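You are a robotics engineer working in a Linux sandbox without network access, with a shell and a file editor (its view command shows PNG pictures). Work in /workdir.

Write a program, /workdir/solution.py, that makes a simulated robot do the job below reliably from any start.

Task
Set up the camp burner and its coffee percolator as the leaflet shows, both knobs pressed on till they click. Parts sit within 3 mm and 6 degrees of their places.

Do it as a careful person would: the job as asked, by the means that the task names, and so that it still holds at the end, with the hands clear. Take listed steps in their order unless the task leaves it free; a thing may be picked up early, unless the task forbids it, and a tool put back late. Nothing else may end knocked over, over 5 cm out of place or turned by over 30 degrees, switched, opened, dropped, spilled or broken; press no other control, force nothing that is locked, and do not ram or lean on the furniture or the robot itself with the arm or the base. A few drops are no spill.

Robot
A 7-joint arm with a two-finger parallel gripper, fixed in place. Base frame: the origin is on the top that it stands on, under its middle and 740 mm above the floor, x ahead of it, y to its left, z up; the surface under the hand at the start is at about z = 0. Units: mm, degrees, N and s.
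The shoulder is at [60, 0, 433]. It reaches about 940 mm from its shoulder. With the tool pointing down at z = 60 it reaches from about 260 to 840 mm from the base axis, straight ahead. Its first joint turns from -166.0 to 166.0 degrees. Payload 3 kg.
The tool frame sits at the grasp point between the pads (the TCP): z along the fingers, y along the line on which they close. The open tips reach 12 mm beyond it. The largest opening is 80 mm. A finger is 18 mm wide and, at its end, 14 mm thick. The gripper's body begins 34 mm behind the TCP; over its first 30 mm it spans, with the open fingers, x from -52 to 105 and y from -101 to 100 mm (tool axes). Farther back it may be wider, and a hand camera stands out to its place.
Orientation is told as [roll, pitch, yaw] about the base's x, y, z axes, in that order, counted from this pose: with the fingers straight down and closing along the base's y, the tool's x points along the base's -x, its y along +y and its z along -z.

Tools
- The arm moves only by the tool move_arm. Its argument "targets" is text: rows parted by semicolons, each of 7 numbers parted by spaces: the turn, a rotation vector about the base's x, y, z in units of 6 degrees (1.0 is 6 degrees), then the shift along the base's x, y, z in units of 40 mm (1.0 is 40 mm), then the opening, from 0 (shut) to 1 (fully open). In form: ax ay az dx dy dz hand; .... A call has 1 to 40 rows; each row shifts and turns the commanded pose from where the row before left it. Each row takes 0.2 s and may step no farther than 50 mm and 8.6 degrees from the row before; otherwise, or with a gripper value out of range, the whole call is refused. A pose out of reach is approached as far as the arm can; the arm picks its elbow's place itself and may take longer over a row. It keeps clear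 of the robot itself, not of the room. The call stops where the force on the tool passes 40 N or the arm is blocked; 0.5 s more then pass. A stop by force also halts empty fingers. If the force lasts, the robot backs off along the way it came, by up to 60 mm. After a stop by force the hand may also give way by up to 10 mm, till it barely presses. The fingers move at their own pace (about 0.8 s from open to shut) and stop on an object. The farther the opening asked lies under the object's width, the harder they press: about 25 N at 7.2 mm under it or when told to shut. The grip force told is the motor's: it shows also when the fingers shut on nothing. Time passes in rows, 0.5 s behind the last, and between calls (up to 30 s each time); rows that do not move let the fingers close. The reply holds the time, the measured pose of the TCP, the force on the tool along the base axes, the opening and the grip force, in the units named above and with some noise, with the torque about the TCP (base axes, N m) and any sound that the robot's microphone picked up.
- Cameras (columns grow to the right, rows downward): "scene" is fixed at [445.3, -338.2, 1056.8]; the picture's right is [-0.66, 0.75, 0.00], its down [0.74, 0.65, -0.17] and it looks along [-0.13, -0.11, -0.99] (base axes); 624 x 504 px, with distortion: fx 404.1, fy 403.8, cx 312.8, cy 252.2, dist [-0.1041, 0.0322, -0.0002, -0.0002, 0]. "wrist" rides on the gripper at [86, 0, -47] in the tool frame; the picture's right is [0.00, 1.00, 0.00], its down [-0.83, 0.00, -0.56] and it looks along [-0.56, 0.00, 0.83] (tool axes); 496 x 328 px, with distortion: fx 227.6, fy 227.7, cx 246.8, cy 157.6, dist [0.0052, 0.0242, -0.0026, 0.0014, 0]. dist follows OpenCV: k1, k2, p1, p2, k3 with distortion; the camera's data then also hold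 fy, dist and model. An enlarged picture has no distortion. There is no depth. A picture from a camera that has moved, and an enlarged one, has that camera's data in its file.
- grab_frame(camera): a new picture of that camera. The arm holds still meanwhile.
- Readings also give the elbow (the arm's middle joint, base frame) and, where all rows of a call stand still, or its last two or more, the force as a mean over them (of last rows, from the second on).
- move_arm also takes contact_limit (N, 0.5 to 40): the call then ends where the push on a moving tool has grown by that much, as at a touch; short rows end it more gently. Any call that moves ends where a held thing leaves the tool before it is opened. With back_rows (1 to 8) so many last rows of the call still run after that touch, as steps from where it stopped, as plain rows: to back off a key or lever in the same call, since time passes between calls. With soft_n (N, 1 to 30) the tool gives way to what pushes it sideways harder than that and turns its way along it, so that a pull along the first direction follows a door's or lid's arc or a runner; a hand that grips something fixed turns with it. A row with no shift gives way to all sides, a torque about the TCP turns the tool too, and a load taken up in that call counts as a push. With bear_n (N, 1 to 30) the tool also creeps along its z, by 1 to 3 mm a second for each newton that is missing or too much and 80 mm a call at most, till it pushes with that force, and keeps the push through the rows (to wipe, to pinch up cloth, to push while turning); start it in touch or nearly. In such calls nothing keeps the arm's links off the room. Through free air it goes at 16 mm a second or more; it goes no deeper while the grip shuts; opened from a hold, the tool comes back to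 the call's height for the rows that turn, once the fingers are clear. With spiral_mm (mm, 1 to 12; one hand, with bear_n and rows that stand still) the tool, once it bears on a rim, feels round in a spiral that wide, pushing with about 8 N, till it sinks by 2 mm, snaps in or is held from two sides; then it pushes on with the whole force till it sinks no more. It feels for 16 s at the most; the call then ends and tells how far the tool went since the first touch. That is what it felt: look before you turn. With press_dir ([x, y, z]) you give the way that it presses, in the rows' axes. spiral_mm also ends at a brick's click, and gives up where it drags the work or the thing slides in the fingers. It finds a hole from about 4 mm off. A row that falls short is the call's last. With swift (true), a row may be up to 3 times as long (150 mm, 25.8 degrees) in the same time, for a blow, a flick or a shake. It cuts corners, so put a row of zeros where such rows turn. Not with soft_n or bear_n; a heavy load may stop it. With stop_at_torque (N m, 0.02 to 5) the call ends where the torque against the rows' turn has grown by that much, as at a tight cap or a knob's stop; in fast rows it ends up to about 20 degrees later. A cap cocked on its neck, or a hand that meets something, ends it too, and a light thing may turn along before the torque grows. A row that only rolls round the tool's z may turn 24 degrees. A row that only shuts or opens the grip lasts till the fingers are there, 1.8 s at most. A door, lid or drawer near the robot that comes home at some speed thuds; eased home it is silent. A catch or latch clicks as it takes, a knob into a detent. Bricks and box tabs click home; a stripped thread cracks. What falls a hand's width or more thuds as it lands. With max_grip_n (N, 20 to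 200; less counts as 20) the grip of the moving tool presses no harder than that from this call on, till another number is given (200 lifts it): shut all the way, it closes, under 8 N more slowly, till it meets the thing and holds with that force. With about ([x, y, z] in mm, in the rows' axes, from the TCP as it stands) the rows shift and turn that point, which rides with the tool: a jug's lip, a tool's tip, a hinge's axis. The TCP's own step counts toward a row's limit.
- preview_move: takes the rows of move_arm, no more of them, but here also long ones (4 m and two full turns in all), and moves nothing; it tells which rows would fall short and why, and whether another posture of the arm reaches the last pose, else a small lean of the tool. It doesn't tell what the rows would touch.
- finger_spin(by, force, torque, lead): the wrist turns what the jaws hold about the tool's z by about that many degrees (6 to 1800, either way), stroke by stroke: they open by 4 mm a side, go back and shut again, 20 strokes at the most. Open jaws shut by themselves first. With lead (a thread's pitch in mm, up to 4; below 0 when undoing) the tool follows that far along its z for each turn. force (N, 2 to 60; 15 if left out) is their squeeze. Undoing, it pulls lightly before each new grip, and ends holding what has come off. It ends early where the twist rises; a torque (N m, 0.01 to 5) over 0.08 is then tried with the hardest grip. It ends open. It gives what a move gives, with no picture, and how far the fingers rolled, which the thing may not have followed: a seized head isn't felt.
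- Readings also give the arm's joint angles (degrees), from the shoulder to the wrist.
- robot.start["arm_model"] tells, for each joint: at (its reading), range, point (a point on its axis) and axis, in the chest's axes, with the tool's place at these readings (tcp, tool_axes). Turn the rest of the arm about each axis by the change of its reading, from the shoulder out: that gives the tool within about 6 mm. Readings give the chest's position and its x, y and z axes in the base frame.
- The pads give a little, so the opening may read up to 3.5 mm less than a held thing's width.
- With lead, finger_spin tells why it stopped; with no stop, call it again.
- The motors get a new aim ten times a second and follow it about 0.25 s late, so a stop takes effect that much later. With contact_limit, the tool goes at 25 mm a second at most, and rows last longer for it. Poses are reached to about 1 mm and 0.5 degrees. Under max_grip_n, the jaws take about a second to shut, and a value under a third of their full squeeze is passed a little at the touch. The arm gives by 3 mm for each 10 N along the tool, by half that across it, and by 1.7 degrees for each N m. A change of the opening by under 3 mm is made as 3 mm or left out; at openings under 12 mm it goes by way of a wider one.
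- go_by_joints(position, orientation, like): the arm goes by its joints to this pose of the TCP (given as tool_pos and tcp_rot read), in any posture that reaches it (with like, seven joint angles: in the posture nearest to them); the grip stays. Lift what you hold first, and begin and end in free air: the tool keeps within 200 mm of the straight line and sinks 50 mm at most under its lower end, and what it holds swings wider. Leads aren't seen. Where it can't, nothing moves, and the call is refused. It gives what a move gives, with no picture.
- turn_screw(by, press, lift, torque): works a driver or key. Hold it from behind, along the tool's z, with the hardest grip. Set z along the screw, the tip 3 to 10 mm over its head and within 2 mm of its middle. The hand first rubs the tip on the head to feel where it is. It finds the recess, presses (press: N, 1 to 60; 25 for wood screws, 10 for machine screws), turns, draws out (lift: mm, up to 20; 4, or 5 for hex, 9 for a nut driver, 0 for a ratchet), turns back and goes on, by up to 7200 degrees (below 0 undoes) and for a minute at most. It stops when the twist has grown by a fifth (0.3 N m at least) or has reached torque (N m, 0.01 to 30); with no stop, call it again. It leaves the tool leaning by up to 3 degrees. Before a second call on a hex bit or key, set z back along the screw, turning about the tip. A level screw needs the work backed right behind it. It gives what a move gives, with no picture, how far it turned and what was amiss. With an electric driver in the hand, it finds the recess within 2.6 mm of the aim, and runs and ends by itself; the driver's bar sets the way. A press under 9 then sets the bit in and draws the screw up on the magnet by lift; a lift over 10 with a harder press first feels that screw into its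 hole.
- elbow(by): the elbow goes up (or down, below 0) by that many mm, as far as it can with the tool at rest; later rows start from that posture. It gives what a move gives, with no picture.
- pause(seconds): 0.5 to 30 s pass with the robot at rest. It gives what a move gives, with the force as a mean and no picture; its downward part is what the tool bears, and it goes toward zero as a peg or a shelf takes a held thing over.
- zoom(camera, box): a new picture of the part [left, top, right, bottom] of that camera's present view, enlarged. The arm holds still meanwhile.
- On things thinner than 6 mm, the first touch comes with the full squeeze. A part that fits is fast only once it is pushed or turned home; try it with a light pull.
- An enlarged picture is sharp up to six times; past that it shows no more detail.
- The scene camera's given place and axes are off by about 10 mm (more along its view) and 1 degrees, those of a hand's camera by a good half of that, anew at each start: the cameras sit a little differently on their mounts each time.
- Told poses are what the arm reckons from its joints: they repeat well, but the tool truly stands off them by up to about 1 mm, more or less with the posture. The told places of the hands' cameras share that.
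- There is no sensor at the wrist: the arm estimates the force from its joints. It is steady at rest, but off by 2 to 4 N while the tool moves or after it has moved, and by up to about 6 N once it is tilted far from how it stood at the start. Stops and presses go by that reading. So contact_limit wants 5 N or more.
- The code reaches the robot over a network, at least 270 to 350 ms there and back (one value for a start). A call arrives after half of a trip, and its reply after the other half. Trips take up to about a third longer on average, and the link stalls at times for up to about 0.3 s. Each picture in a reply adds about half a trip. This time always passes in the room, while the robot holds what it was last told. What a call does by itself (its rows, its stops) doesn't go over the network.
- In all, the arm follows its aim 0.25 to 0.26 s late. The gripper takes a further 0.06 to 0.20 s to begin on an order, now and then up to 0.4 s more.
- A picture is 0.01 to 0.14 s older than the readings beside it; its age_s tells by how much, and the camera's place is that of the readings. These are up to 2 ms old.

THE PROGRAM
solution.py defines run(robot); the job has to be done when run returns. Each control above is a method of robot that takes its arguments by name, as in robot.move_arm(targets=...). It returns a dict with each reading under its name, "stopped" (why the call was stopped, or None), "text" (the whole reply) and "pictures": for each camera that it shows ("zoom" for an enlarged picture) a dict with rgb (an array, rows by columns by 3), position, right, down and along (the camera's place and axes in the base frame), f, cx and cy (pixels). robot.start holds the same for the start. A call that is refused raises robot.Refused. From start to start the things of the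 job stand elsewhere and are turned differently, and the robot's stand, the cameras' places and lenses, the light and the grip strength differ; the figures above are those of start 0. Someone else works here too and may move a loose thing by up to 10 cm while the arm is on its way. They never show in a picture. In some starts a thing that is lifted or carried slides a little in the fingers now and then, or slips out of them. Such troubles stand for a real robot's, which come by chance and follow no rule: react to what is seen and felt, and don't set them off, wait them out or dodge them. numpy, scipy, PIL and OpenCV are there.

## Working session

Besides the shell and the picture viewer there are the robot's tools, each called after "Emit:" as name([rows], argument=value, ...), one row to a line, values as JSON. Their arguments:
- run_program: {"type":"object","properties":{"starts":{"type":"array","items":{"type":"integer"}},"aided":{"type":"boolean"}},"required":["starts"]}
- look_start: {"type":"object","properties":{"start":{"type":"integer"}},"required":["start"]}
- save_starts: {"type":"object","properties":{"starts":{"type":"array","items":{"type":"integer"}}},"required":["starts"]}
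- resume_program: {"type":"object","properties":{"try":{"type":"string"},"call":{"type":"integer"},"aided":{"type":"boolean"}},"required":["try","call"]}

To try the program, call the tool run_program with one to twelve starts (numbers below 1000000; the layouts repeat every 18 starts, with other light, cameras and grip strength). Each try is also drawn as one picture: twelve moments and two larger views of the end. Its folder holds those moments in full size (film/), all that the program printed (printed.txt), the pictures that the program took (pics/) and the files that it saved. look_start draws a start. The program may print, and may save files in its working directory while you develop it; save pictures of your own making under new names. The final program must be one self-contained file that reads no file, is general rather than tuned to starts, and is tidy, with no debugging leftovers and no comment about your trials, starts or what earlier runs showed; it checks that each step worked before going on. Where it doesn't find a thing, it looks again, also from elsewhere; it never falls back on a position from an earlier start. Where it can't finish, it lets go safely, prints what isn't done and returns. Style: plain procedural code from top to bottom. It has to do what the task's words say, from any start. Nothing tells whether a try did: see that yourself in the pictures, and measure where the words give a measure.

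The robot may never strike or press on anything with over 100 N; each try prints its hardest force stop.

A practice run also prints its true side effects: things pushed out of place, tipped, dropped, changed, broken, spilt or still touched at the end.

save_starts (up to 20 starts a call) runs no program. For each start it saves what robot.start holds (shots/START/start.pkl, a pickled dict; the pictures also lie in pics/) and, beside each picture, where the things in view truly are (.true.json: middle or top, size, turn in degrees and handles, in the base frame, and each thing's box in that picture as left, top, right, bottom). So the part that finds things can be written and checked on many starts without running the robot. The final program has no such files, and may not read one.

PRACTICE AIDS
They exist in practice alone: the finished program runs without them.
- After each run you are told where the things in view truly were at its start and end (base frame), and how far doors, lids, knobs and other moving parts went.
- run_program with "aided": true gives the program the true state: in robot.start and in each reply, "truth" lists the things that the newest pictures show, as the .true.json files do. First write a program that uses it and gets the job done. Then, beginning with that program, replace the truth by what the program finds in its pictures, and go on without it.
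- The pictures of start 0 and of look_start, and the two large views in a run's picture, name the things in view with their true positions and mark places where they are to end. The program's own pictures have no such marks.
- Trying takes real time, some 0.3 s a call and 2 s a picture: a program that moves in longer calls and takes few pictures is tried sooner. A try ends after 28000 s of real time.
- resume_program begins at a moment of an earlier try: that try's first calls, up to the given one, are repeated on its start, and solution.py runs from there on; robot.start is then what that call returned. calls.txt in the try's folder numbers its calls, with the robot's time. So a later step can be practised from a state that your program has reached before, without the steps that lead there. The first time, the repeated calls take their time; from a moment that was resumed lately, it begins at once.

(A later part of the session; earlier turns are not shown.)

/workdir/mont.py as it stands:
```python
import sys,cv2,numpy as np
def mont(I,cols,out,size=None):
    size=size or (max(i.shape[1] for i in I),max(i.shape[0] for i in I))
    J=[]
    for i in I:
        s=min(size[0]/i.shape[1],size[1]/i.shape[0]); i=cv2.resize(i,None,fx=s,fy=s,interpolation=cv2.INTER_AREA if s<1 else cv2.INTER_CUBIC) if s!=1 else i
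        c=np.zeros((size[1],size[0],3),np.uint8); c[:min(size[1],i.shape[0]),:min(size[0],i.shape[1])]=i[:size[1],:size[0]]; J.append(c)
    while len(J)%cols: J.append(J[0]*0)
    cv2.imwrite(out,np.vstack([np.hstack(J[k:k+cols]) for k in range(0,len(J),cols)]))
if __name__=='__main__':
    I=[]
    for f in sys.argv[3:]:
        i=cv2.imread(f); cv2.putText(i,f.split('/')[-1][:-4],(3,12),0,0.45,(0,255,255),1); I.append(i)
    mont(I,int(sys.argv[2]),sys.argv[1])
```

```bash
cd /workdir && cat src/d_vision.py
```

```text
# ---------------------------------------------------------------- pictures

def told_camera(picture):
    pose = shift(*picture['position'])
    axes = np.stack([picture['right'], picture['down'], picture['along']], 1)
    pose[:3, :3] = Rotation.from_matrix(axes).as_matrix()
    return pose


def make_view(picture):
    """A picture without distortion and in nearly linear light, with its camera's data."""
    rgb, centre = np.asarray(picture['rgb']), np.array([picture['cx'], picture['cy']])
    lens = np.array([[picture['f'], 0, centre[0]], [0, picture.get('fy', picture['f']), centre[1]], [0, 0, 1]])
    if np.any(picture.get('dist')):
        plain = np.array([[picture['f'], 0, centre[0]], [0, picture['f'], centre[1]], [0, 0, 1]])
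        maps = cv2.initUndistortRectifyMap(lens, np.array(picture['dist']), None, plain, rgb.shape[1::-1], cv2.CV_32F)
        rgb = cv2.remap(rgb, *maps, cv2.INTER_CUBIC, borderMode=cv2.BORDER_REPLICATE)
    light = cv2.GaussianBlur((rgb.astype(np.float32) / 255) ** 1.8, (0, 0), 0.9)
    tones = cv2.cvtColor(cv2.GaussianBlur(rgb.astype(np.float32) / 255, (0, 0), 0.6), cv2.COLOR_RGB2HSV)
    tones[..., 0] = (tones[..., 0] + 60) % 360 - 60
    view = SimpleNamespace(light=light, tones=tones, told=told_camera(picture), f=picture['f'], centre=centre,
                           size=np.array(rgb.shape[1::-1]), width=S.width, maps={})
    view.tool = view.told @ np.linalg.inv(S.mount)
    view.load = (S.held, view.tool @ S.grip) if S.held else None
    view.number, view.rgb = S.count, rgb  #dev
    return view


def camera(view):
    return view.told @ S.mount_error


def project(view, points):
    """Pixels and depths of points."""
    own = apply(np.linalg.inv(camera(view)), points)
    depth = np.maximum(own[..., 2:], 1)
    return own[..., :2] / depth * view.f + view.centre, depth[..., 0]


def inside(view, pixels):
    return ((pixels > 3) & (pixels < view.size - 4)).all(-1)


def sample(view, image, points):
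    """The values of an image of the view at points in the room; zero outside it."""
    pixels = project(view, points)[0]
    column, row = (np.clip(pixels[..., i] + 0.5, 0, view.size[i] - 1).astype(np.int32) for i in (0, 1))
    return image[row, column] * inside(view, pixels)


def snapshot():
    return make_view(S.robot.grab_frame(camera='wrist')['pictures']['wrist'])


def close_up(points, margin):
    """An enlarged picture of the hand camera that holds the points and so many mm round them."""
    lens = S.robot.start['pictures']['wrist']
    size = np.array(lens['rgb'].shape[1::-1])
    own = apply(np.linalg.inv(S.tool @ S.mount @ S.mount_error), points)
    depth = np.maximum(own[:, 2:], 20)
    pixels = np.clip(own[:, :2] / depth * lens['f'] + [lens['cx'], lens['cy']], 0, size)
    span = np.ptp(pixels, axis=0) + 2 * margin * lens['f'] / np.median(depth)
    span = np.round(size * np.clip((span / size).max(), 1 / 6, 1))
    corner = np.round(np.clip((pixels.min(0) + pixels.max(0) - span) / 2, 0, size - span))
    box = [int(value) for value in (*corner, *(corner + span))]
    return make_view(S.robot.zoom(camera='wrist', box=box)['pictures']['zoom'])


FINGER_SHAPE = [slab([(-1, 12), (15, 12), (16, -5), (26, -22), (26, -34), (9, -34), (9, -20), (-1, -7)],
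                     9.5, turn(z=90), drawn=False)]


def fingers(view):
    return [view.tool @ turn(z=side) @ shift(y=view.width / 2) for side in (0, 180)]


def in_sight(view, name, pose, points):
    """Which points of a thing neither it, nor other things, nor the fingers hide."""
    eye = camera(view)[:3, 3]
    screens = [(solids_of(name, pose), pose)]
    screens += [(SHAPES[kind(other)], at) for other, at in S.things.items() if other not in (name, S.held)
                and other != 'rack' and (other in LARGE or distance(at, pose) < 200)]
    screens += [(FINGER_SHAPE, at) for at in fingers(view)]
    if view.load and view.load[0] != name:
        screens.append((SHAPES[kind(view.load[0])], view.load[1]))
    seen = inside(view, project(view, points)[0])
    for solids, at in screens:
        if seen.any():
            seen[seen] = ~hidden(solids, at, points[seen], eye)
    return seen


def visible_edges(view, name, pose, pixels_apart):
    """Points and directions, in a thing's own frame, of its edges that a view should show."""
    eye = apply(np.linalg.inv(pose), camera(view)[:3, 3])
    points, directions = outline(solids_of(name, pose), eye, max(0.7, pixels_apart * np.linalg.norm(eye) / view.f))
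    seen = in_sight(view, name, pose, apply(pose, points))
    return points[seen], directions[seen]


def edge_pixels(view, pose, points, directions):
    """Pixels, normals in the picture and depths of a thing's edge points."""
    pixels, depth = project(view, apply(pose, points))
    along = unit(project(view, apply(pose, points + 0.05 * directions))[0] - pixels)
    return pixels, along[:, ::-1] * [-1, 1], depth


# ---------------------------------------------------------------- matching edges

def balance(normals):
    """Weights for edge points, with which a few edges across a thing count beside many along it."""
    doubled = (normals[:, 0] + 1j * normals[:, 1]) ** 2
    weights = 1 / (1.15 + (doubled * doubled.mean().conjugate()).real)
    return weights / weights.mean()


def nearest_edges(view, pixels, normals, reach):
    """How many pixels along its normal each point lies from an edge, and how clear that edge is (0 to 1)."""
    steps = np.arange(-int(reach) - 3, int(reach) + 4, dtype=np.float32)
    profile = 0
    for aside in (-1.5, 0, 1.5):
        at = (pixels + aside * normals[:, ::-1] * [-1, 1])[:, None] + normals[:, None] * steps[:, None]
        profile += cv2.remap(view.light, at.astype(np.float32), None, cv2.INTER_LINEAR, borderMode=cv2.BORDER_REPLICATE)
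    slope = np.linalg.norm(profile[:, 2:] - profile[:, :-2], axis=2)
    before, middle, after = slope[:, :-2], slope[:, 1:-1], slope[:, 2:]
    contrast = middle / np.sqrt(np.linalg.norm(profile[:, 2:-2], axis=2) + 0.1)
    clear = np.clip((contrast - 0.02) / 0.08, 0, 1.5) * ((middle >= before) & (middle > after))
    best = np.arange(len(pixels)), (clear * np.exp(-0.5 * (steps[2:-2] / (0.6 * reach)) ** 2)).argmax(1)
    bend = np.minimum(before[best] - 2 * middle[best] + after[best], -1e-6)
    offsets = steps[2:-2][best[1]] + np.clip(0.5 * (before[best] - after[best]) / bend, -0.5, 0.5)
    return offsets, np.minimum(clear[best], 1)


def edge_maps(view, scale):
    """For twelve directions, how near each pixel of the reduced picture is to an edge across it."""
    if scale not in view.maps:
        image = cv2.resize(view.light, None, fx=1 / scale, fy=1 / scale, interpolation=cv2.INTER_AREA)
        dx, dy = (cv2.Sobel(image, cv2.CV_32F, *order) for order in ((1, 0), (0, 1)))
        norm = 1.8 * (3 * np.linalg.norm(image, axis=2) + 0.1)
        xx, xy, yy = ((a * b).sum(2) / norm for a, b in ((dx, dx), (dx, dy), (dy, dy)))
        maps = []
        for angle in np.arange(12) * np.pi / 12:
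            c, s = float(np.cos(angle)), float(np.sin(angle))
            across = np.sqrt(np.abs(c * c * xx + 2 * c * s * xy + s * s * yy))
            along = np.sqrt(np.abs(s * s * xx - 2 * c * s * xy + c * c * yy))
            strength = np.maximum(across - 2 * along - 0.01, 0)
            maps.append(np.pad(cv2.GaussianBlur(strength / (strength + 0.05), (0, 0), 0.7), 1))
        view.maps[scale] = np.array(maps)
    return view.maps[scale]


def sweep(view, name, pose, offsets, pitch):
    """How well a thing's edges match with it shifted by each offset; these lie so many mm apart."""
    depth = project(view, pose[:3, 3])[1]
    scale = max(1, int(0.8 * pitch * view.f / depth + 0.5))
    points, directions = visible_edges(view, name, pose, max(3, 2 * scale))
    if len(points) < 8:
        return np.zeros(len(offsets))
    maps = edge_maps(view, scale)
    normals = edge_pixels(view, pose, points, directions)[1]
    layers = np.round(np.arctan2(normals[:, 1], normals[:, 0]) * 12 / np.pi).astype(int) % 12
    pixels = (project(view, apply(pose, points) + offsets[:, None])[0] + 0.5) / scale + 1
    column, row = (np.clip(pixels[..., i], 0, maps.shape[2 - i] - 1).astype(np.int32) for i in (0, 1))
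    return maps[layers, row, column] @ balance(normals) / (len(points) + 4)


def fit(view, name, pose, spread, reach, axes=np.eye(3)):
    """Draws a thing's edges onto those of a view, from a reach of so many mm down to a pixel or two.

    spread tells how far the pose may be off: mm along, then degrees about the given axes.
    Returns the pose, the share of its edges that were found, and the information on the pose.
    """
    frame = np.kron(np.eye(2), axes)
    prior, start = frame @ np.diag(1 / np.square(spread, dtype=float)) @ frame.T, pose
    reach = max(reach * view.f / project(view, pose[:3, 3])[1], 2)
    for index, pixel_reach in enumerate([*np.geomspace(reach, 2, 8), 2, 2]):
        if index % 4 == 0:
            points, directions = visible_edges(view, name, pose, 4)
            if len(points) < 12:
                return start, 0.0, np.zeros((6, 6))
        pixels, normals, depth = edge_pixels(view, pose, points, directions)
        offsets, clear = nearest_edges(view, pixels, normals, pixel_reach)
        slant = (normals * (pixels - view.centre)).sum(1, keepdims=True) / view.f
        push = np.hstack([normals, -slant]) @ camera(view)[:3, :3].T * (view.f / depth)[:, None]
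        effect = np.hstack([push, np.radians(np.cross(points @ pose[:3, :3].T, push))])
        weights = clear / (1 + (2.5 * offsets / pixel_reach) ** 2) ** 2 / pixel_reach ** 2
        information = effect.T @ (effect * weights[:, None])
        pull = effect.T @ (weights * offsets) + prior @ difference(pose, start)
        pose = moved(pose, np.linalg.solve(information + prior, pull))
    return pose, float(np.mean(balance(normals) * clear * np.exp(-0.5 * offsets ** 2))), information


def match(view, name, starts, reach, spread, axes=np.eye(3), pitch=1.0):
    """The best fit from several starting poses, each of them tried up to so many mm across the first two axes."""
    steps = np.arange(-reach, reach + 0.1, pitch)
    offsets = lattice(steps, steps, [0]) @ axes.T
    scores = np.array([sweep(view, name, start, offsets, pitch) for start in starts])
    fits = [fit(view, name, shift(*offsets[scores[index].argmax()]) @ starts[index], spread, 1.5 * pitch, axes)
            for index in np.argsort(-scores.max(1))[:4]]
    return max(fits, key=lambda result: result[1])


# ---------------------------------------------------------------- telling the things apart

# The least and the most hue (degrees), saturation and brightness of each thing.
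SILVER, BLUE, DARK = ((-60, 0, 0.27), (300, 0.24, 1)), ((205, 0.2, 0), (248, 1, 1)), ((-60, 0, 0), (300, 0.45, 0.38))
PAINTS = {'burner': ((85, 0.09, 0.12), (175, 0.5, 0.7)), 'pot': BLUE, 'lid': BLUE,
          'gas knob': ((-20, 0.42, 0.2), (16, 1, 1)), 'lid knob': ((20, 0.5, 0.25), (37, 1, 1)),
          'burner head': ((35, 0.53, 0.2), (60, 1, 1)), 'burner cap': ((-60, 0, 0), (300, 0.25, 0.4)),
          'basket': SILVER, 'spreader plate': SILVER, 'pump stem': SILVER, 'stem foot': SILVER,
          'support': DARK, 'full rack': DARK, 'board': ((26, 0.18, 0.22), (52, 0.52, 1))}
# The height of the rim by which each thing is best known.
MAIN_RIM = {'gas knob': 14, 'burner head': 26, 'burner cap': 13, 'support': 44, 'pot': 120, 'pump stem': 3,
            'basket': 38, 'spreader plate': 3, 'lid': 8, 'lid knob': 13}
KEYED = ('burner', 'support', 'pot', 'full rack')


def painted(view, name):
    """A mask of the pixels that have a thing's colour."""
    return cv2.inRange(view.tones, *PAINTS[kind(name)]) > 0


def covered(view, without=()):
    """A mask of the pixels that the fingers and the known things take up."""
    mask = np.zeros(view.size[::-1], np.uint8)
    skins = [skin_of(name, pose) for name, pose in S.things.items() if name not in (*LARGE, 'rack', S.held, *without)]
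    for skin in skins + [apply(pose, surface(FINGER_SHAPE, 20)) for pose in fingers(view)]:
        cv2.fillConvexPoly(mask, cv2.convexHull(project(view, skin)[0].astype(np.int32)), 1)
    return mask > 0


def share_in_sight(view, name, pose):
    """How much of a thing's edges neither the picture's border nor anything else hides."""
    eye, solids = camera(view)[:3, 3], solids_of(name, pose)
    points = apply(pose, outline(solids, apply(np.linalg.inv(pose), eye), 3)[0])
    return in_sight(view, name, pose, points[~hidden(solids, pose, points, eye)]).mean()


def likeness(view, name, pose, quality):
    """The quality of a fit, lowered if the thing's colour isn't there or little of it is in sight.

    The rack's wooden ring is told from the lid knob by its dark hole.
    """
    skin = SKINS[kind(name)]
    skin = skin[in_sight(view, name, pose, apply(pose, skin))]
    middle, rim = (sample(view, view.tones[..., 2], apply(pose, circle(radius, 15, 2))).mean() for radius in (5, 14))
    if not len(skin) or name == 'lid knob' and middle < 0.65 * rim:
        return 0.0
    colour = sample(view, painted(view, name), apply(pose, skin * (1 if name == 'full rack' else [0.9, 0.9, 1]))).mean()
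    return quality * min(1, colour / 0.55) * min(1, share_in_sight(view, name, pose) / 0.65)


def turned_to_handle(view, pose):
    """The pot's pose turned to where its dark handle shows, if it shows."""
    yaws = np.arange(0, 360, 3)
    bar = np.vstack([spaced(a, b, 5) for a, b in loop(np.array([(54, 0, 104), (72, 0, 102), (78, 0, 52), (56, 0, 40)]))[:3]])
    points = np.array([apply(pose @ turn(z=yaw), bar) for yaw in yaws])
    seen = ~hidden(SHAPES['pot'][:1], pose, points.reshape(-1, 3), camera(view)[:3, 3]).reshape(len(yaws), -1)
    shade = np.log(sample(view, view.tones[..., 2], points) + 0.03)
    darker = np.minimum(np.roll(shade, 3, 0), np.roll(shade, -3, 0)) - shade
    scores = (np.tanh(3 * darker) * sample(view, painted(view, 'support'), points) * seen).sum(1)
    return pose @ turn(z=yaws[scores.argmax()]) if scores.max() > 5 else pose


def stances(view, name, pose, feet, most_lean=0):
    """Poses with the foot at given heights, level or leaning, that keep a part's main rim on its line of sight."""
    eye, height = camera(view)[:3, 3], MAIN_RIM[kind(name)]
    sight = apply(pose, (0, 0, height)) - eye
    step = min(7, 330 / SKINS[kind(name)][:, 2].max())
    leans = [turn(*axis) for lean in np.arange(step, most_lean, step) for axis in circle(lean, 0, 1.2 * step)]
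    return [shift(*(eye + sight * (foot + lean[2, 2] * height - eye[2]) / sight[2])) @ lean
            @ turn(z=heading(pose)) @ shift(z=-height) for lean in leans or [np.eye(4)] for foot in feet]


def match_rack(view, support, pitch):
    """The best fit of the full rack to a view in which one of its supports seems to stand so, either way round."""
    starts = [shift(*support[:2, 3], BOARD) @ turn(z=heading(support) + yaw) @ flip @ np.linalg.inv(holder)
              for yaw in (0, -3, 3, -6, 6) for holder in HOLDERS.values()
              for flip in (np.eye(4), turn(z=180), shift(x=-15) @ turn(z=180))]
    return match(view, 'full rack', starts, 6, [9, 9, 0.7, 0.3, 0.3, 4], pitch=pitch)


def measure_loose(view, name, pose):
    """The pose of a part near the given one, on the table, a board or a board's edge, and how like the part it looks."""
    spin = 5 if kind(name) in KEYED else 0.01
    if name == 'full rack':
        best = match_rack(view, pose, 1.5)
    elif kind(name) == 'support':
        near = distance(camera(view), pose) < 220
        best, shifted = (match(view, name, [pose], reach, [2, 2, 0.5, 0.5, 0.5, 1]) for reach in (5 if near else 1, 9))
        if shifted[1] > best[1] + 0.2:
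            best = shifted
    else:
        around = apply(upright(pose), circle(RADII[name] + 6, 0, 3))
        around = around[in_sight(view, name, pose, around)]
        wood = sample(view, painted(view, 'board'), around).mean() if len(around) > 8 else 0.5
        starts = stances(view, name, pose, [BOARD] if wood > 0.8 else [0, BOARD])
        best = match(view, name, starts, 5, [9, 9, 0.7, 0.5, 0.5, spin])
        starts = stances(view, name, best[0], [5.5], 12 if name == 'pot' else 25) + [pose]
        leaning = match(view, name, starts, 4, [9, 9, 1.5, 5, 5, spin])
        if leaning[1] > best[1] + (0.15 if wood > 0.8 else 0.04):
            best = leaning
    if name == 'pot':
        best = match(view, name, [turned_to_handle(view, best[0]) @ turn(z=yaw) for yaw in (0, -2, 2)], 1, [2, 2, 1, 1, 1, 3])
    return best[0], likeness(view, name, *best[:2])


def likely_poses(view, name):
    """Where a view may show a thing that isn't known yet, as likeness and pose, the likeliest first."""
    cue = {'pump stem': 'stem foot', 'full rack': 'support'}.get(name, name)
    mask, wood = painted(view, cue) & ~covered(view, S.built if name == 'burner' else ()), painted(view, 'board')
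    skin = SKINS[cue][::len(SKINS[cue]) // 30] * [0.8, 0.8, 1]
    steps, tiles, found = np.arange(-30, 30, 2.5), np.arange(-480, 481, 60), []
    for tile in lattice(tiles, tiles, [0 if name == 'burner' else 6]):
        place, offsets = shift(*tile + S.middle), lattice(steps, steps, [0])
        if np.linalg.norm(tile) > 520 or not inside(view, project(view, place[:3, 3])[0]):
            continue
        if cue == 'support':
            offsets = offsets[sample(view, wood, apply(place, circle(28, 0, 8)) + offsets[:, None]).mean(1) > 0.45]
        for yaw in range(0, 360, 15 if cue == 'support' else 360):
            pose = place @ turn(z=yaw)
            shares = sample(view, mask, apply(pose, skin) + offsets[:, None]).mean(1)
            fitting = np.flatnonzero(shares > 0.35)
            if len(fitting):
                scores = sweep(view, cue, pose, offsets[fitting], 2.5) * np.minimum(shares[fitting], 0.7)
                found.append((scores.max(), shift(*offsets[fitting[scores.argmax()]]) @ pose))
    results, tried = [], []
    for _, pose in sorted(found, key=lambda entry: -entry[0]):
        if len(tried) < 5 and all(distance(pose, other) > 20 for other in tried):
            starts = [pose @ turn(z=yaw) for yaw in range(0, 360, 8 if cue in KEYED else 360)]
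            pose, quality, _ = match(view, cue, starts, 7.5, [9, 9, 6, 0.5, 0.5, 5], pitch=1.5)
            tried.append(pose)
            if cue == 'support':
                pose, quality, _ = match_rack(view, pose, 2.0)
            results.append((likeness(view, name if cue == 'support' else cue, pose, quality), upright(pose)))
    return sorted(results, key=lambda entry: -entry[0])


def leaflet_pose(view):
    """How well a view shows the leaflet, a white sheet that leans back from the burner, and its pose."""
    white = np.log(view.tones[..., 2] * (1 - view.tones[..., 1]) + 0.02) + 4
    inner, outer = (apply(SHEET, np.vstack([spaced(a, b, np.linalg.norm(b - a) / 14)
                                            for a, b in rectangle(210 + rim, 150 + rim, 0)['segments']]))
                    for rim in (-6, 7))
    offsets, found = lattice(range(-240, 241, 6), range(120, 380, 6), [0]), []
    for yaw in np.arange(0, 360, 2.5):
        frame = shift(*S.middle) @ turn(z=yaw)
        within, without = (sample(view, white, apply(frame, rim + offsets[:, None])) for rim in (inner, outer))
        scores = ((np.tanh(4 * (within - without)) - 0.5) * (within * without > 0)).mean(1)
        found.append((scores.max(), frame @ shift(*offsets[scores.argmax()])))
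    score, pose = max(found, key=lambda entry: entry[0])
    return score, upright(fit(view, 'leaflet', pose, [9, 9, 0.5, 0.1, 0.1, 3], 10)[0])
```

```bash
cd /workdir && cat src/e_find.py; cat dev/hooks.py; cat build.py; cat tmp/ed.py; cat resume.py; cat lg
```

```text
# ---------------------------------------------------------------- looking round

def choose(tools, costs):
    """The given tool poses that the arm can take in free air, the cheapest first."""
    joints, miss = solve(tools)
    tools, joints, costs = tools[miss < 0.5], joints[miss < 0.5], costs[miss < 0.5]
    if not len(tools):
        return tools
    room = free_room(tools, joints)
    costs = costs + strain(joints) + 0.15 * np.linalg.norm(joints - S.joints, axis=1) + 10 / np.maximum(room, 1)
    return tools[[index for index in np.argsort(costs) if room[index] > 12]]


def look_at(target, span, toward=(0, 0, -1), side=None):
    """Points the hand camera at a place from so far, along a direction and with its picture's right to a side."""
    tools = np.array([turn(z=yaw) @ DOWN @ turn(y=pitch) for yaw in range(0, 360, 15) for pitch in (34, 22, 10, -2)])
    cameras = tools @ S.mount
    tools[:, :3, 3] = target - span * cameras[:, :3, 2] - cameras[:, :3, 3]
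    costs = 4 * np.linalg.norm(cameras[:, :3, 2] - unit(np.array(toward, float)), axis=1)
    if side is not None:
        costs += 2 * np.linalg.norm(cameras[:, :3, 0] - side, axis=1)
    return any(travel(tool) for tool in choose(tools, costs)[:3])


def calibrate(views):
    """Finds how the hand camera sits on its mount, and the burner's pose, from views of the burner."""
    slack = np.diag(np.square([0.3, 0.3, 0.3, 0.1, 0.1, 0.1]))
    for reach in (24, 4.5, 0):
        burner, sightings = S.things['burner'], []
        for view in views:
            steps = np.arange(-reach, reach + 1, 1.5)
            offsets = lattice(steps, steps, steps[::3]) @ camera(view)[:3, :3].T
            start = shift(*offsets[sweep(view, 'burner', burner, offsets, 1.5).argmax()]) @ burner
            starts = [start @ turn(z=yaw) for yaw in (np.arange(-6, 6.1, 1.5) if reach else [0])]
            pose, quality, information = match(view, 'burner', starts, 1, [9, 9, 9, 0.7, 0.7, 4])
            if quality > 0.5:
                weight = np.linalg.inv(np.linalg.inv(information + 1e-6 * np.eye(6)) + slack)
                sightings.append((camera(view), pose, np.linalg.cholesky(weight).T))
        if len(sightings) < 3:
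            return False

        def misfit(x):
            stands, mount = moved(burner, x[:6]), moved(np.eye(4), x[6:])
            errors = [weight @ difference(eye @ np.linalg.inv(eye @ mount) @ stands, pose)
                      for eye, pose, weight in sightings]
            return np.concatenate(errors + [stands[2, [0, 1, 3]] / [0.003, 0.003, 1], x[6:] / [15, 15, 15, 1, 1, 1]])

        x = least_squares(misfit, np.zeros(12), loss='soft_l1').x
        S.things['burner'] = upright(moved(burner, x[:6]))
        S.mount_error = S.mount_error @ moved(np.eye(4), x[6:])
    note('mount', difference(np.eye(4), S.mount_error).round(2), 'misfit', np.abs(misfit(x)).max().round(1))  #dev
    return np.median(np.abs(misfit(x))) < 1.5


def start_up(robot):
    S.robot, S.held, S.grip, S.clicked, S.built = robot, None, None, False, ['burner']
    S.aim, S.opening = shift(z=-1e4), 80.0
    read_arm(robot.start)
    take_readings(robot.start)
    S.mount = np.linalg.inv(S.tool) @ told_camera(robot.start['pictures']['wrist'])
    S.mount_error = np.eye(4)


def find_burner(around):
    """Looks for the burner near a place; returns an enlarged view of it and its pose, or None."""
    for offset in [np.zeros(3), *circle(130, 0, 200)[::2]]:
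        if look_at(around + offset, 460):
            for score, pose in likely_poses(snapshot(), 'burner')[:2]:
                view = close_up(skin_of('burner', pose), 25)
                pose, quality, _ = match(view, 'burner', [pose @ turn(z=yaw) for yaw in (0, -4, 4)], 6, [9, 9, 9, 1, 1, 4])
                note('burner %.2f %.2f' % (score, likeness(view, 'burner', pose, quality)))  #dev
                if likeness(view, 'burner', pose, quality) > 0.55:
                    return view, upright(pose)
    return None


def get_bearings():
    """Finds the burner and the leaflet, and gauges the hand camera on the way; False if that fails."""
    scene = told_camera(S.robot.start['pictures']['scene'])
    S.middle = scene[:3, 3] - scene[:3, 2] * scene[2, 3] / scene[2, 2]
    glide(shift(z=max(0, 390 - S.tool[2, 3])) @ S.tool, 20)
    found = find_burner(S.middle)
    if found is None:
        return False
    views, burner, overviews = [found[0]], found[1], []
    S.things['burner'], S.middle = burner, burner[:3, 3] * [1, 1, 0]
    for side in (1, -1):
        if look_at(S.middle, 460, side=side * burner[:3, 1]):
            overviews.append(snapshot())
            views.append(close_up(skin_of('burner', burner), 25))
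            break
    for angle in range(0, 720, 100):
        side = (burner @ turn(z=angle))[:3, 1]
        if look_at(apply(burner, (0, 0, 48)), 235, side=side):
            views.append(close_up(skin_of('burner', burner), 25))
        if len(views) >= 5 and calibrate(views):
            break
    else:
        return False
    S.middle = S.things['burner'][:3, 3] * [1, 1, 0]
    for side in (1, -1, 1):
        score, pose = max(map(leaflet_pose, overviews), key=lambda entry: entry[0], default=(0, None))
        note('leaflet %.2f' % score)  #dev
        if score > 0.095:
            break
        if look_at(S.middle, 520, side=side * burner[:3, 1]):
            overviews.append(snapshot())
    if pose is not None:
        S.things['leaflet'] = pose
    return pose is not None


FINDING_ORDER = ('pot', 'lid', 'full rack', 'gas knob', 'lid knob', 'burner head', 'basket', 'spreader plate',
                 'pump stem', 'burner cap')
# Places to look from, along the row of things and toward the leaflet.
STATIONS = [(230, 0, 0), (-230, 0, 0), (0, 0, 0), (310, -70, 0), (-310, -70, 0), (160, -110, 0), (-160, -110, 0),
            (290, 70, 0), (-290, 70, 0)]


def missing():
    return [name for name in FINDING_ORDER if name.replace('full ', '') not in S.things]


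def remember(name, pose):
    if name == 'full rack':
        S.things.update({support: pose @ holder for support, holder in HOLDERS.items() if support not in S.built})
    S.things[name.replace('full ', '')] = pose


def recognise(view, name, pose, least):
    """Adds a thing to the known ones if an enlarged view shows it near a pose."""
    pose, score = measure_loose(view, name, pose)
    note('  seen', name, '%.2f' % score, error(name, pose))  #dev
    if score > least:
        remember(name, pose)


def scan(view, least=0.55, hopeful=0.33):
    """Looks more closely at the places of a wide view where a missing thing may be."""
    for name in missing():
        for score, pose in likely_poses(view, name)[:3]:
            if score > hopeful and name in missing():
                note(' zoom for', name, '%.2f' % score)  #dev
                near = close_up(skin_of(name, pose), 75 if name == 'full rack' else 30)
                for _, pose in [(score, pose)] if name == 'full rack' else likely_poses(near, name)[:1]:
                    recognise(near, name, pose, least)


def search():
    """Looks from place to place until every part is known."""
    row = shift(*S.middle) @ turn(z=heading(S.things['leaflet']))
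    for least, hopeful, span in ((0.57, 0.42, 420), (0.5, 0.3, 350)):
        for place in apply(row, STATIONS):
            if missing() and look_at(place, span):
                scan(snapshot(), least, hopeful)


def look_again(name, least=0.45):
    """Measures a loose part anew in an enlarged view, or forgets it if it has gone from its place."""
    view = close_up(skin_of(name, S.things[name]), 15)
    pose, score = measure_loose(view, name, S.things[name])
    note('look', name, '%.2f' % score, error(name, pose))  #dev
    if score > least * (0.6 if name in HOLDERS else 1):
        S.things[name] = pose
        return True
    del S.things[name]
    if name in HOLDERS:
        S.things.pop('rack', None)
    return False


def review(view):
    """Checks that the loose parts in a wide view are still in their places."""
    for name in SEATS:
        if name in S.things and name not in S.built and share_in_sight(view, name, S.things[name]) > 0.9:
            pose, quality, _ = fit(view, name, S.things[name], [2, 2, 1, 1, 1, 1], 3)
            if likeness(view, name, pose, quality) < 0.3:
                look_again(name, 0.35)


def inspect(name):
    """Looks down on a part and its neighbours, and searches for what has gone; returns the view, or None."""
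    for _ in range(3):
        if name not in S.things:
            search()
        if name not in S.things or not any(look_at(S.things[name][:3, 3], span) for span in (330, 400)):
            return None
        view, known = snapshot(), set(S.things)
        review(view)
        if name in S.things:
            look_again(name)
        gone = known - set(S.things)
        scan(view)
        if not gone:
            break
        search()
    return view if name in S.things else None

import pickle,time as _time,base64,zlib
np.set_printoptions(suppress=True,linewidth=200)
S.held=None; S.built=[]; S.count=0; S.calls=0; S.truth={}; S.now=0; S.records=[]; S.states={}; S.logfile=None; S.t0=_time.time()
NAMES={'camp burner':'burner','pot support':'support','coffee pot':'pot','coffee basket':'basket','pot lid':'lid','percolator leaflet':'leaflet'}
def note(*a):
    if S.logfile: print('%6.1f %4.0f c%d p%d'%(S.now,_time.time()-S.t0,S.calls,S.count),*a,file=S.logfile,flush=True)
def true_pose(t):
    n=NAMES.get(t['name'],t['name']); h=t['size'][2]
    T=shift(*t['centre'])@turn(z=t['yaw'])@shift(z=-h/2)
    return T@{'burner':shift(y=18),'pot':shift(x=-10.6),'support':shift(x=7.5),'leaflet':shift(y=-96)}.get(n,np.eye(4))
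def learn(truth):
    S.fresh=truth or []
    for t in truth or []:
        n=NAMES.get(t['name'],t['name'])
        if n=='support':
            old=[k for k in S.truth if kind(k)==n and np.linalg.norm(np.subtract(S.truth[k]['centre'],t['centre']))<15]
            n=old[0] if old else 'support %d'%(1+sum(kind(k)==n for k in S.truth))
        if t.get('size'):
            if n in S.truth and kind(n)!=kind(S.held or '') and kind(n) not in map(kind,S.built[-1:]) and np.linalg.norm(np.subtract(S.truth[n]['centre'],t['centre']))>5: note('  TRUTH MOVED',n,S.truth[n]['centre'],'->',t['centre'],'tilt',t['tilt'])
            S.truth[n]=t
def error(name,pose):
    if name=='full rack': name='support'
    T=[t for t in getattr(S,'fresh',[]) if NAMES.get(t['name'],t['name'])==kind(name)] or [t for k,t in S.truth.items() if kind(k)==kind(name)]
    if not T: return 'at %s tilt %.0f'%(pose[:3,3].round(),tilt(pose))
    c=apply(pose,({'pot':10.6,'support':-7.5,'burner':0}.get(kind(name),0),-18 if name=='burner' else 0,T[0]['size'][2]/2)); t=min(T,key=lambda t:np.linalg.norm(c-t['centre']))
    return 'err %s tilt %.0f/%d%s%s'%((c-t['centre']).round(1),tilt(pose),t['tilt'],' yaw %.0f'%((heading(pose)-t['yaw']+180)%360-180) if kind(name) in KEYED else '',' WRONG' if np.linalg.norm(c-t['centre'])>8 else '')
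SKIP=('robot','records','states','logfile','t0')
def state(): return pickle.dumps({k:v for k,v in vars(S).items() if k not in SKIP})
class Spy:
    def __init__(s,robot):
        s.r=robot; s.start=robot.start; s.Refused=robot.Refused; learn(robot.start.get('truth')); S.logfile=open('log.txt','w')
    def __getattr__(s,name):
        def call(**k):
            S.states[S.calls]=state()
            r=getattr(s.r,name)(**k); S.now=r.get('time',S.now); S.calls+=1
            if r.get('pictures'):
                S.count+=1; learn(r.get('truth'))
                S.records.append(dict(number=S.count,camera=k.get('camera'),truth=r.get('truth'),width=S.width,held=S.held,grip=S.grip,things=dict(S.things),built=list(S.built),mount=S.mount,mount_error=S.mount_error,tool=S.tool))
            if 'tool_pos' in r:
                text=r['text'].split(']]')[-1].replace('\n',' ').strip()
                text=text.replace('the force on the tool changed by as much as was asked; the commanded pose now lies on the','touch').replace('stopped in row','row')
                text=__import__('re').sub(r'stops so far: \d+, the hardest at \d+ N ?','',text).strip()
                if text and not r.get('pictures'): note('  <',name,r['tool_pos'],r['ft_force'],r['gripper_width'],text[:text.find('touch')+5] if 'touch' in text else text[:300])
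            return r
        return call
def save(): pickle.dump(dict(records=S.records,states=S.states,truth=S.truth,things=S.things,mount_error=S.mount_error),open('log.pkl','wb'))
def finish():
    S.robot.grab_frame(camera='scene'); note('END')
def restore(robot,blob):
    vars(S).update(pickle.loads(zlib.decompress(base64.b64decode(blob)))); S.robot=Spy(robot); S.robot.start=dict(robot.start,pictures={'wrist':dict(rgb=np.zeros((328,496,3)),f=227.6,cx=246.8,cy=157.6)})
    if 'tool_pos' in robot.start: take_readings(robot.start)
def guarded(f):
    def g(robot):
        try: f(robot)
        except BaseException:
            import traceback; note(traceback.format_exc()); raise
        finally: save()
    return g
run=guarded(run)
#!/usr/bin/env python3
"""build.py final | build.py [dev files...]"""
import sys,glob,re
src=''.join(open(f).read() for f in sorted(glob.glob('/workdir/src/*.py')))
if sys.argv[1:]==['final']:
    src=''.join(l for l in src.splitlines(True) if not l.rstrip().endswith('#dev'))
else:
    src+='\n'+''.join(open('/workdir/dev/'+f).read()+'\n' for f in ['hooks.py']+sys.argv[1:])
open('/workdir/solution.py','w').write(src); compile(src,'solution.py','exec'); print(len(src.splitlines()),'lines')
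def sub(f,a,b):
    f='/workdir/src/'+{'a':'a_geometry','b':'b_models','c':'c_arm','d':'d_vision','e':'e_find','f':'f_job'}[f]+'.py'
    s=open(f).read(); assert s.count(a)>=1,(f,a); assert s.count(a)==1,('many',f,a); open(f,'w').write(s.replace(a,b))
#!/usr/bin/env python3
"""resume.py RUN CALL 'code' : builds solution.py that restores the state saved before call CALL+1 and runs code"""
import sys,pickle,zlib,base64,os
run,call,code=sys.argv[1],int(sys.argv[2]),sys.argv[3]
L=pickle.load(open(f'/workdir/runs/{run}/log.pkl','rb'))
blob=base64.b64encode(zlib.compress(L['states'][call])).decode()
open('/workdir/dev/resumed.py','w').write('@guarded\ndef run(robot):\n    restore(robot,%r)\n'%blob+''.join('    '+l+'\n' for l in code.splitlines())+'    finish()\n')
os.system('/workdir/build.py resumed.py')
#!/usr/bin/env python3
"""lg RUN [from s] [to s] [all] : compact log; by default only the unusual lines"""
import sys,re
run=sys.argv[1]; a=float(sys.argv[2]) if len(sys.argv)>2 else 0; b=float(sys.argv[3]) if len(sys.argv)>3 else 1e9; full=len(sys.argv)>4
def nums(s): return [float(x) for x in re.findall(r'-?\d+\.?\d*',s)]
def vec(s,i=0): return nums(re.findall(r'\[(.*?)\]',s)[i])
n=0
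for l in open(f'/workdir/runs/{run}/log.txt'):
    m=re.match(r'\s*([\d.]+)\s+\d+ (c\d+ p\d+) (.*)',l)
    if not m: print(l.rstrip()[:150]); continue
    t,s=float(m[1]),m[3].strip()
    if not a<=t<=b: continue
    s=re.sub(r'stops so far: \d+, the hardest at \d+ N ?','',s)
    w=s.split()[0]
    if w=='<':
        rest=re.sub(r'^< \w+ \[.*?\] \[.*?\] [\d.]+ ?','',s)
        if not rest or (not full and re.fullmatch(r'(heard: snap )?row \d+: touch',rest)): continue
    elif not full:
        if w in('zoom','shut','lifted','entry','pressed','burner','leaflet','mount'): continue
        if w=='travel' and 'None' not in s: continue
        if w=='seen' and not('WRONG' in s and nums(s.split('err')[0])[-1]>.5): continue
        if w=='look' and nums(s.split(' err')[0].split(' at ')[0])[-1]>.5 and 'WRONG' not in s and ('err' not in s or max(map(abs,vec(s)))<2.7): continue
        if w=='hold' and nums(s.split('cost')[1])[0]<7: continue
        if w=='down' and max(map(abs,vec(s)))<1.5: continue
        if w=='in':
            q=nums(s.split(' q ')[1])
            if q[0]>.55 and q[1]<q[0]+.12 and ('err' not in s or max(map(abs,vec(s,2)))<2.2): continue
        if w=='target' and nums(s.split(' q ')[1])[0]>.6 and max(map(abs,vec(s)))<1.3: continue
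        if w=='sunk' and max(map(abs,vec(s)))<1.5: continue
        if w=='check':
            q=nums(s.split(' q ')[1])
            if q[0]>.5 and q[1]<q[0]+.12 and ('err' not in s or max(map(abs,vec(s,2)))<2.2): continue
    s=re.sub(r'\s+',' ',s); s=re.sub(r'(?<!\d)0\.(\d)',r'.\1',s); s=re.sub(r'-?(?<![\d.])0\.(?!\d)','0',s).replace('[ ','[').replace(' ]',']')
    print('%.0f'%t,m[2],s[:170]); n+=1
    if n>70: print('...'); break
```

```bash
cd /workdir; ls; ls tries 2>/dev/null | tail -20; cat dev/off.py; cat tmp/k6.py
```

```text
build.py
dev
lg
mont.py
pics
resume.py
runs
shots
solution.py
src
start0
tmp
tools_sum.py
import os; os.environ['OMP_NUM_THREADS']=os.environ['OPENBLAS_NUM_THREADS']='1'
import glob,json,pickle,sys
sys.path.insert(0,'/workdir')
from mont import mont
exec(''.join(open(f).read() for f in sorted(glob.glob('/workdir/src/*.py')))+open('/workdir/dev/hooks.py').read())
cv2.setNumThreads(1)
def boot(s):
    st=pickle.load(open(f'/workdir/shots/{s%18}/start.pkl','rb')); start_up(SimpleNamespace(start=st))
def load(run):
    run=run if '/' in run else '/workdir/runs/'+run
    boot(int(run.split('start')[-1])); L=pickle.load(open(run+'/log.pkl','rb')); S.truth=L['truth']; S.mount_error=L['mount_error']; S.final=L['things']
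    files=[f for f in sorted(glob.glob(run+'/pics/*.png'),key=lambda f:int(os.path.basename(f).split('_')[0])) if not os.path.basename(f).startswith('000')]; V=[]
    for f,r in zip(files,L['records']):
        p=json.load(open(f[:-3]+'json')); p['rgb']=cv2.imread(f)[:,:,::-1]; S.mount=r['mount']; S.width=r['width']; S.held=r['held']; S.grip=r['grip']; S.count=r['number']
        v=make_view(p); v.on_hand=r['camera']=='wrist'; v.rec=r; v.wide=not f.endswith('zoom.png'); V.append(v)
    S.held=None; return V
def drawn(v,items,sc=1,text=''):
    im=cv2.resize(np.ascontiguousarray(v.rgb[:,:,::-1]),None,fx=sc,fy=sc,interpolation=cv2.INTER_CUBIC)
    for n,T in items:
        X,_=visible_edges(v,n,T,5/sc)
        for a in project(v,apply(T,X))[0]: cv2.circle(im,tuple(np.round((a*sc+(sc-1)/2)*16).astype(int)),14,(0,255,0),-1,cv2.LINE_AA,4)
    cv2.putText(im,text,(3,16),0,0.55,(255,0,255),2); return im
SURVEYS=sorted(glob.glob('/workdir/runs/01[23]_start*'),key=lambda r:int(r.split('start')[-1]))
exec(open('/workdir/dev/off.py').read())
import re,collections
R=collections.defaultdict(list)
for run in sys.argv[1:]:
    V={v.number:v for v in load(run)}
    for l in open(f'runs/{run}/log.txt'):
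        m=re.search(r' p(\d+) check (\D+?(?: \d)?) q ',l)
        if not m: continue
        v=V[int(m[1])]; name=m[2]; r=v.rec; S.things=dict(r['things']); S.mount_error=r['mount_error']; S.fresh=r['truth']
        pose=S.things[name]
        p,q,_=match(v,name,[pose],3 if kind(name)!='support' else 1,[1,1,.5,.5,.5,1]); 
        alt=[match(v,name,[shift(z=6)@pose],0,[.3,.3,.3,.3,.3,.3])[1]]
        print(run[-2:],name[:10].ljust(10),'q %.2f like %.2f raised %.2f'%(q,likeness(v,name,p,q),alt[0]),difference(pose,p).round(1),error(name,p)[:28])
```

```bash
cd /workdir && ls runs | tail -8; ls runs/019_start40; ./lg 019_start40; echo ----; ./lg 019_start42
```

```text
017_start37
017_start38
017_start39
018_start39
019_start40
019_start41
019_start42
019_start43
calls.txt
film
film.png
log.pkl
log.txt
pics
printed.txt
solution.py
132 c55 p26 < move_arm [509.1, -165.8, 54.4] [.1, 1.0, .7] .0 heard: snap row 3: the force on the tool passed its limit at 40 N (the readings are from after the stop); the commanded 
229 c104 p41 look support 1 .49 err [.1 .2 .1] tilt 0/0 yaw 0
445 c211 p71 hold basket cost 9.7 (38, 0, 1) of 10
469 c222 p74 target pump stem q .14 [-1.8 -.9 0 0 0 0]
483 c230 p76 check basket q .29 .91 [-.1 .3 0 0 -.1 0] [2.2 -1. .1 -.4 0 -.1] err [-1.9 1.4 .1] tilt 0/0
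497 c236 p79 look spreader plate .45 err [.3 .9 -.1] tilt 6/7
520 c246 p84 look spreader plate .45 err [.1 .6 -.2] tilt 6/7
542 c256 p89 look spreader plate .45 err [.1 .3 0] tilt 6/7
563 c266 p94 look spreader plate .46 err [0 .4 0] tilt 6/7
582 c273 p95 in hand spreader plate q .70 .85 [.4 .2 .4 .5 .2 .2] [.4 .2 .7 1.2 1.3 .5] err [0 .1 .5] tilt 0/2
582 c274 p96 target basket q .76 [2.2 -.7 0 0 0 0]
695 c332 p110 END
----
217 c101 p41 look support 1 .55 err [-3.1 -.1 .1] tilt 0/0 yaw 0
256 c122 p47 look support 2 .50 err [-3.2 -.1 .1] tilt 0/0 yaw 0
278 c132 p49 in hand support 2 q .59 .74 [.1 .4 0 .1 0 .2] [-19.4 .1 1.8 .6 -15.5 .4] err [.6 .3 .1] tilt 0/0 yaw -0
286 c137 p50 sunk [-.1 .1 5.3 0 -.2 .3] [.6 2.9 1.6] 3.8 False
290 c140 p51 check support 2 q .19 .24 [.7 -.2 0 0 0 0] [4.8 -2.6 4.9 3.2 -6.4 -.4] err [-16. -10.3 -9.7] tilt 0/23 yaw -5 WRONG
296 c143 p53 look support 3 .49 err [4.3 -.6 0] tilt 0/0 yaw -0
370 c177 p62 sunk [.1 .2 23.6 .2 .1 .3] [-1.2 1.4 -.7] 3.2 False
378 c183 p64 sunk [.5 -.5 23.1 0 -.3 0] [-.3 1. 0] 3.2 False
386 c189 p66 sunk [.3 0 23. .2 0 -.1] [1.3 .9 0] 3.2 False
390 c192 p67 in hand pot q .47 .70 [.4 -.4 -.2 .2 .3 -.2] [1.9 0 -.2 0 1. -.1] err [0 -.6 -.1] tilt 0/1 yaw -0
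394 c195 p68 sunk [.1 -.6 23.2 0 .1 -.1] [1.1 .8 -.9] 3.2 False
403 c201 p70 sunk [-.5 .7 22.9 0 -.1 0] [.2 -.2 -.3] 3.2 False
411 c207 p72 sunk [.3 -.2 22.6 -.1 -.2 0] [.9 -.6 -1.6] 3.2 False
413 c208 p72 put down pot [657. -138. 9.] .8345454589670976
430 c215 p73 TRUTH MOVED pot [464.0, -187.0, 178.0] -> [665.0, -134.0, 68.0] tilt 0
465 c229 p77 sunk [.5 -.4 22.5 .2 0 .3] [.4 -.1 -.4] 3.2 False
473 c235 p79 sunk [-.3 .2 22.2 .1 -.2 0] [.2 .6 -1.1] 3.2 False
481 c241 p81 sunk [.1 -.5 22.3 .1 .1 0] [.8 .4 -.2] 3.2 False
489 c247 p83 sunk [.2 .3 22.6 .1 0 0] [.2 -.3 -.9] 3.2 False
497 c253 p85 sunk [-.1 -.7 22.4 -.1 -.2 0] [.7 -.1 -1.6] 3.2 False
506 c259 p87 sunk [.4 -.1 22.4 .1 .3 -.1] [1.2 -.1 -1.3] 3.2 False
508 c260 p87 put down pot [655. -138. 8.] .8344011586685142
524 c267 p88 TRUTH MOVED pot [464.0, -186.0, 178.0] -> [664.0, -133.0, 68.0] tilt 0
554 c278 p91 in hand pot q .52 .69 [-.7 -.2 -.2 .2 -.1 .2] [-.9 -.2 -1.7 0 .1 .3] err [-.7 1.1 0] tilt 0/0 yaw 2
559 c281 p92 sunk [-.2 .1 24. -.1 0 0] [1.5 -.5 -1.] 3.2 False
568 c287 p94 sunk [.9 -.2 23.7 0 -.2 -.1] [2.2 -.3 -2.2] 3.2 False
571 c290 p95 in hand pot q .40 .63 [.2 -.3 -.1 .2 0 0] [2.1 0 -.2 -.3 .5 .7] err [.9 -.4 2.1] tilt 0/1 yaw 1
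576 c293 p96 sunk [-.9 .4 23.9 .2 .3 .1] [.5 .5 -1.7] 3.2 False
579 c296 p97 in hand pot q .63 .64 [.1 0 -.1 -.1 .1 .1] [.2 0 -.1 -.2 .1 .2] err [-.5 .1 2.4] tilt 0/0 yaw -0
584 c299 p98 sunk [.5 -.5 23.7 0 -.1 0] [.5 1.1 -1.4] 3.2 False
587 c302 p99 in hand pot q .39 .51 [.1 -.1 0 .3 .4 .1] [2.8 0 1.5 .1 2.9 -.1] err [-.2 -1. 2.3] tilt 0/2 yaw -0
592 c305 p100 sunk [-.3 -.7 24. -.2 -.2 -.1] [-.2 -.5 .4] 3.2 False
596 c308 p101 in hand pot q .41 .59 [.1 0 .1 .1 .1 .1] [2.1 -.1 .1 0 .9 .4] err [.6 -.5 1.7] tilt 0/2 yaw -1
600 c311 p102 sunk [.6 -.5 23.7 .2 .2 -.1] [1.2 -.3 -.9] 3.2 False
602 c312 p102 put down pot [654. -137. 8.] .834516390746332
619 c319 p103 TRUTH MOVED pot [463.0, -185.0, 176.0] -> [662.0, -132.0, 68.0] tilt 0
653 c333 p107 sunk [0 .3 22.5 -.3 0 -.2] [.5 1.8 -.7] 3.2 False
662 c339 p109 sunk [0 .1 22.4 -.1 .1 .2] [.5 1.2 -.7] 3.2 False
670 c345 p111 sunk [.2 0 22.4 -.3 -.2 -.2] [1. .7 -2.3] 3.2 False
678 c351 p113 sunk [.2 -.4 22.4 .2 -.1 .3] [.6 .1 -1.3] 3.2 False
686 c357 p115 sunk [-.2 .3 22.6 -.1 -.2 -.2] [-.2 1.2 .9] 3.2 False
694 c363 p117 sunk [0 -.2 22.7 -.1 .1 .2] [.5 1.3 -1.] 3.2 False
696 c364 p117 put down pot [653. -136. 8.] .8344471509297757
712 c371 p118 TRUTH MOVED pot [464.0, -186.0, 178.0] -> [662.0, -132.0, 68.0] tilt 0
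712 c371 p118 END
```

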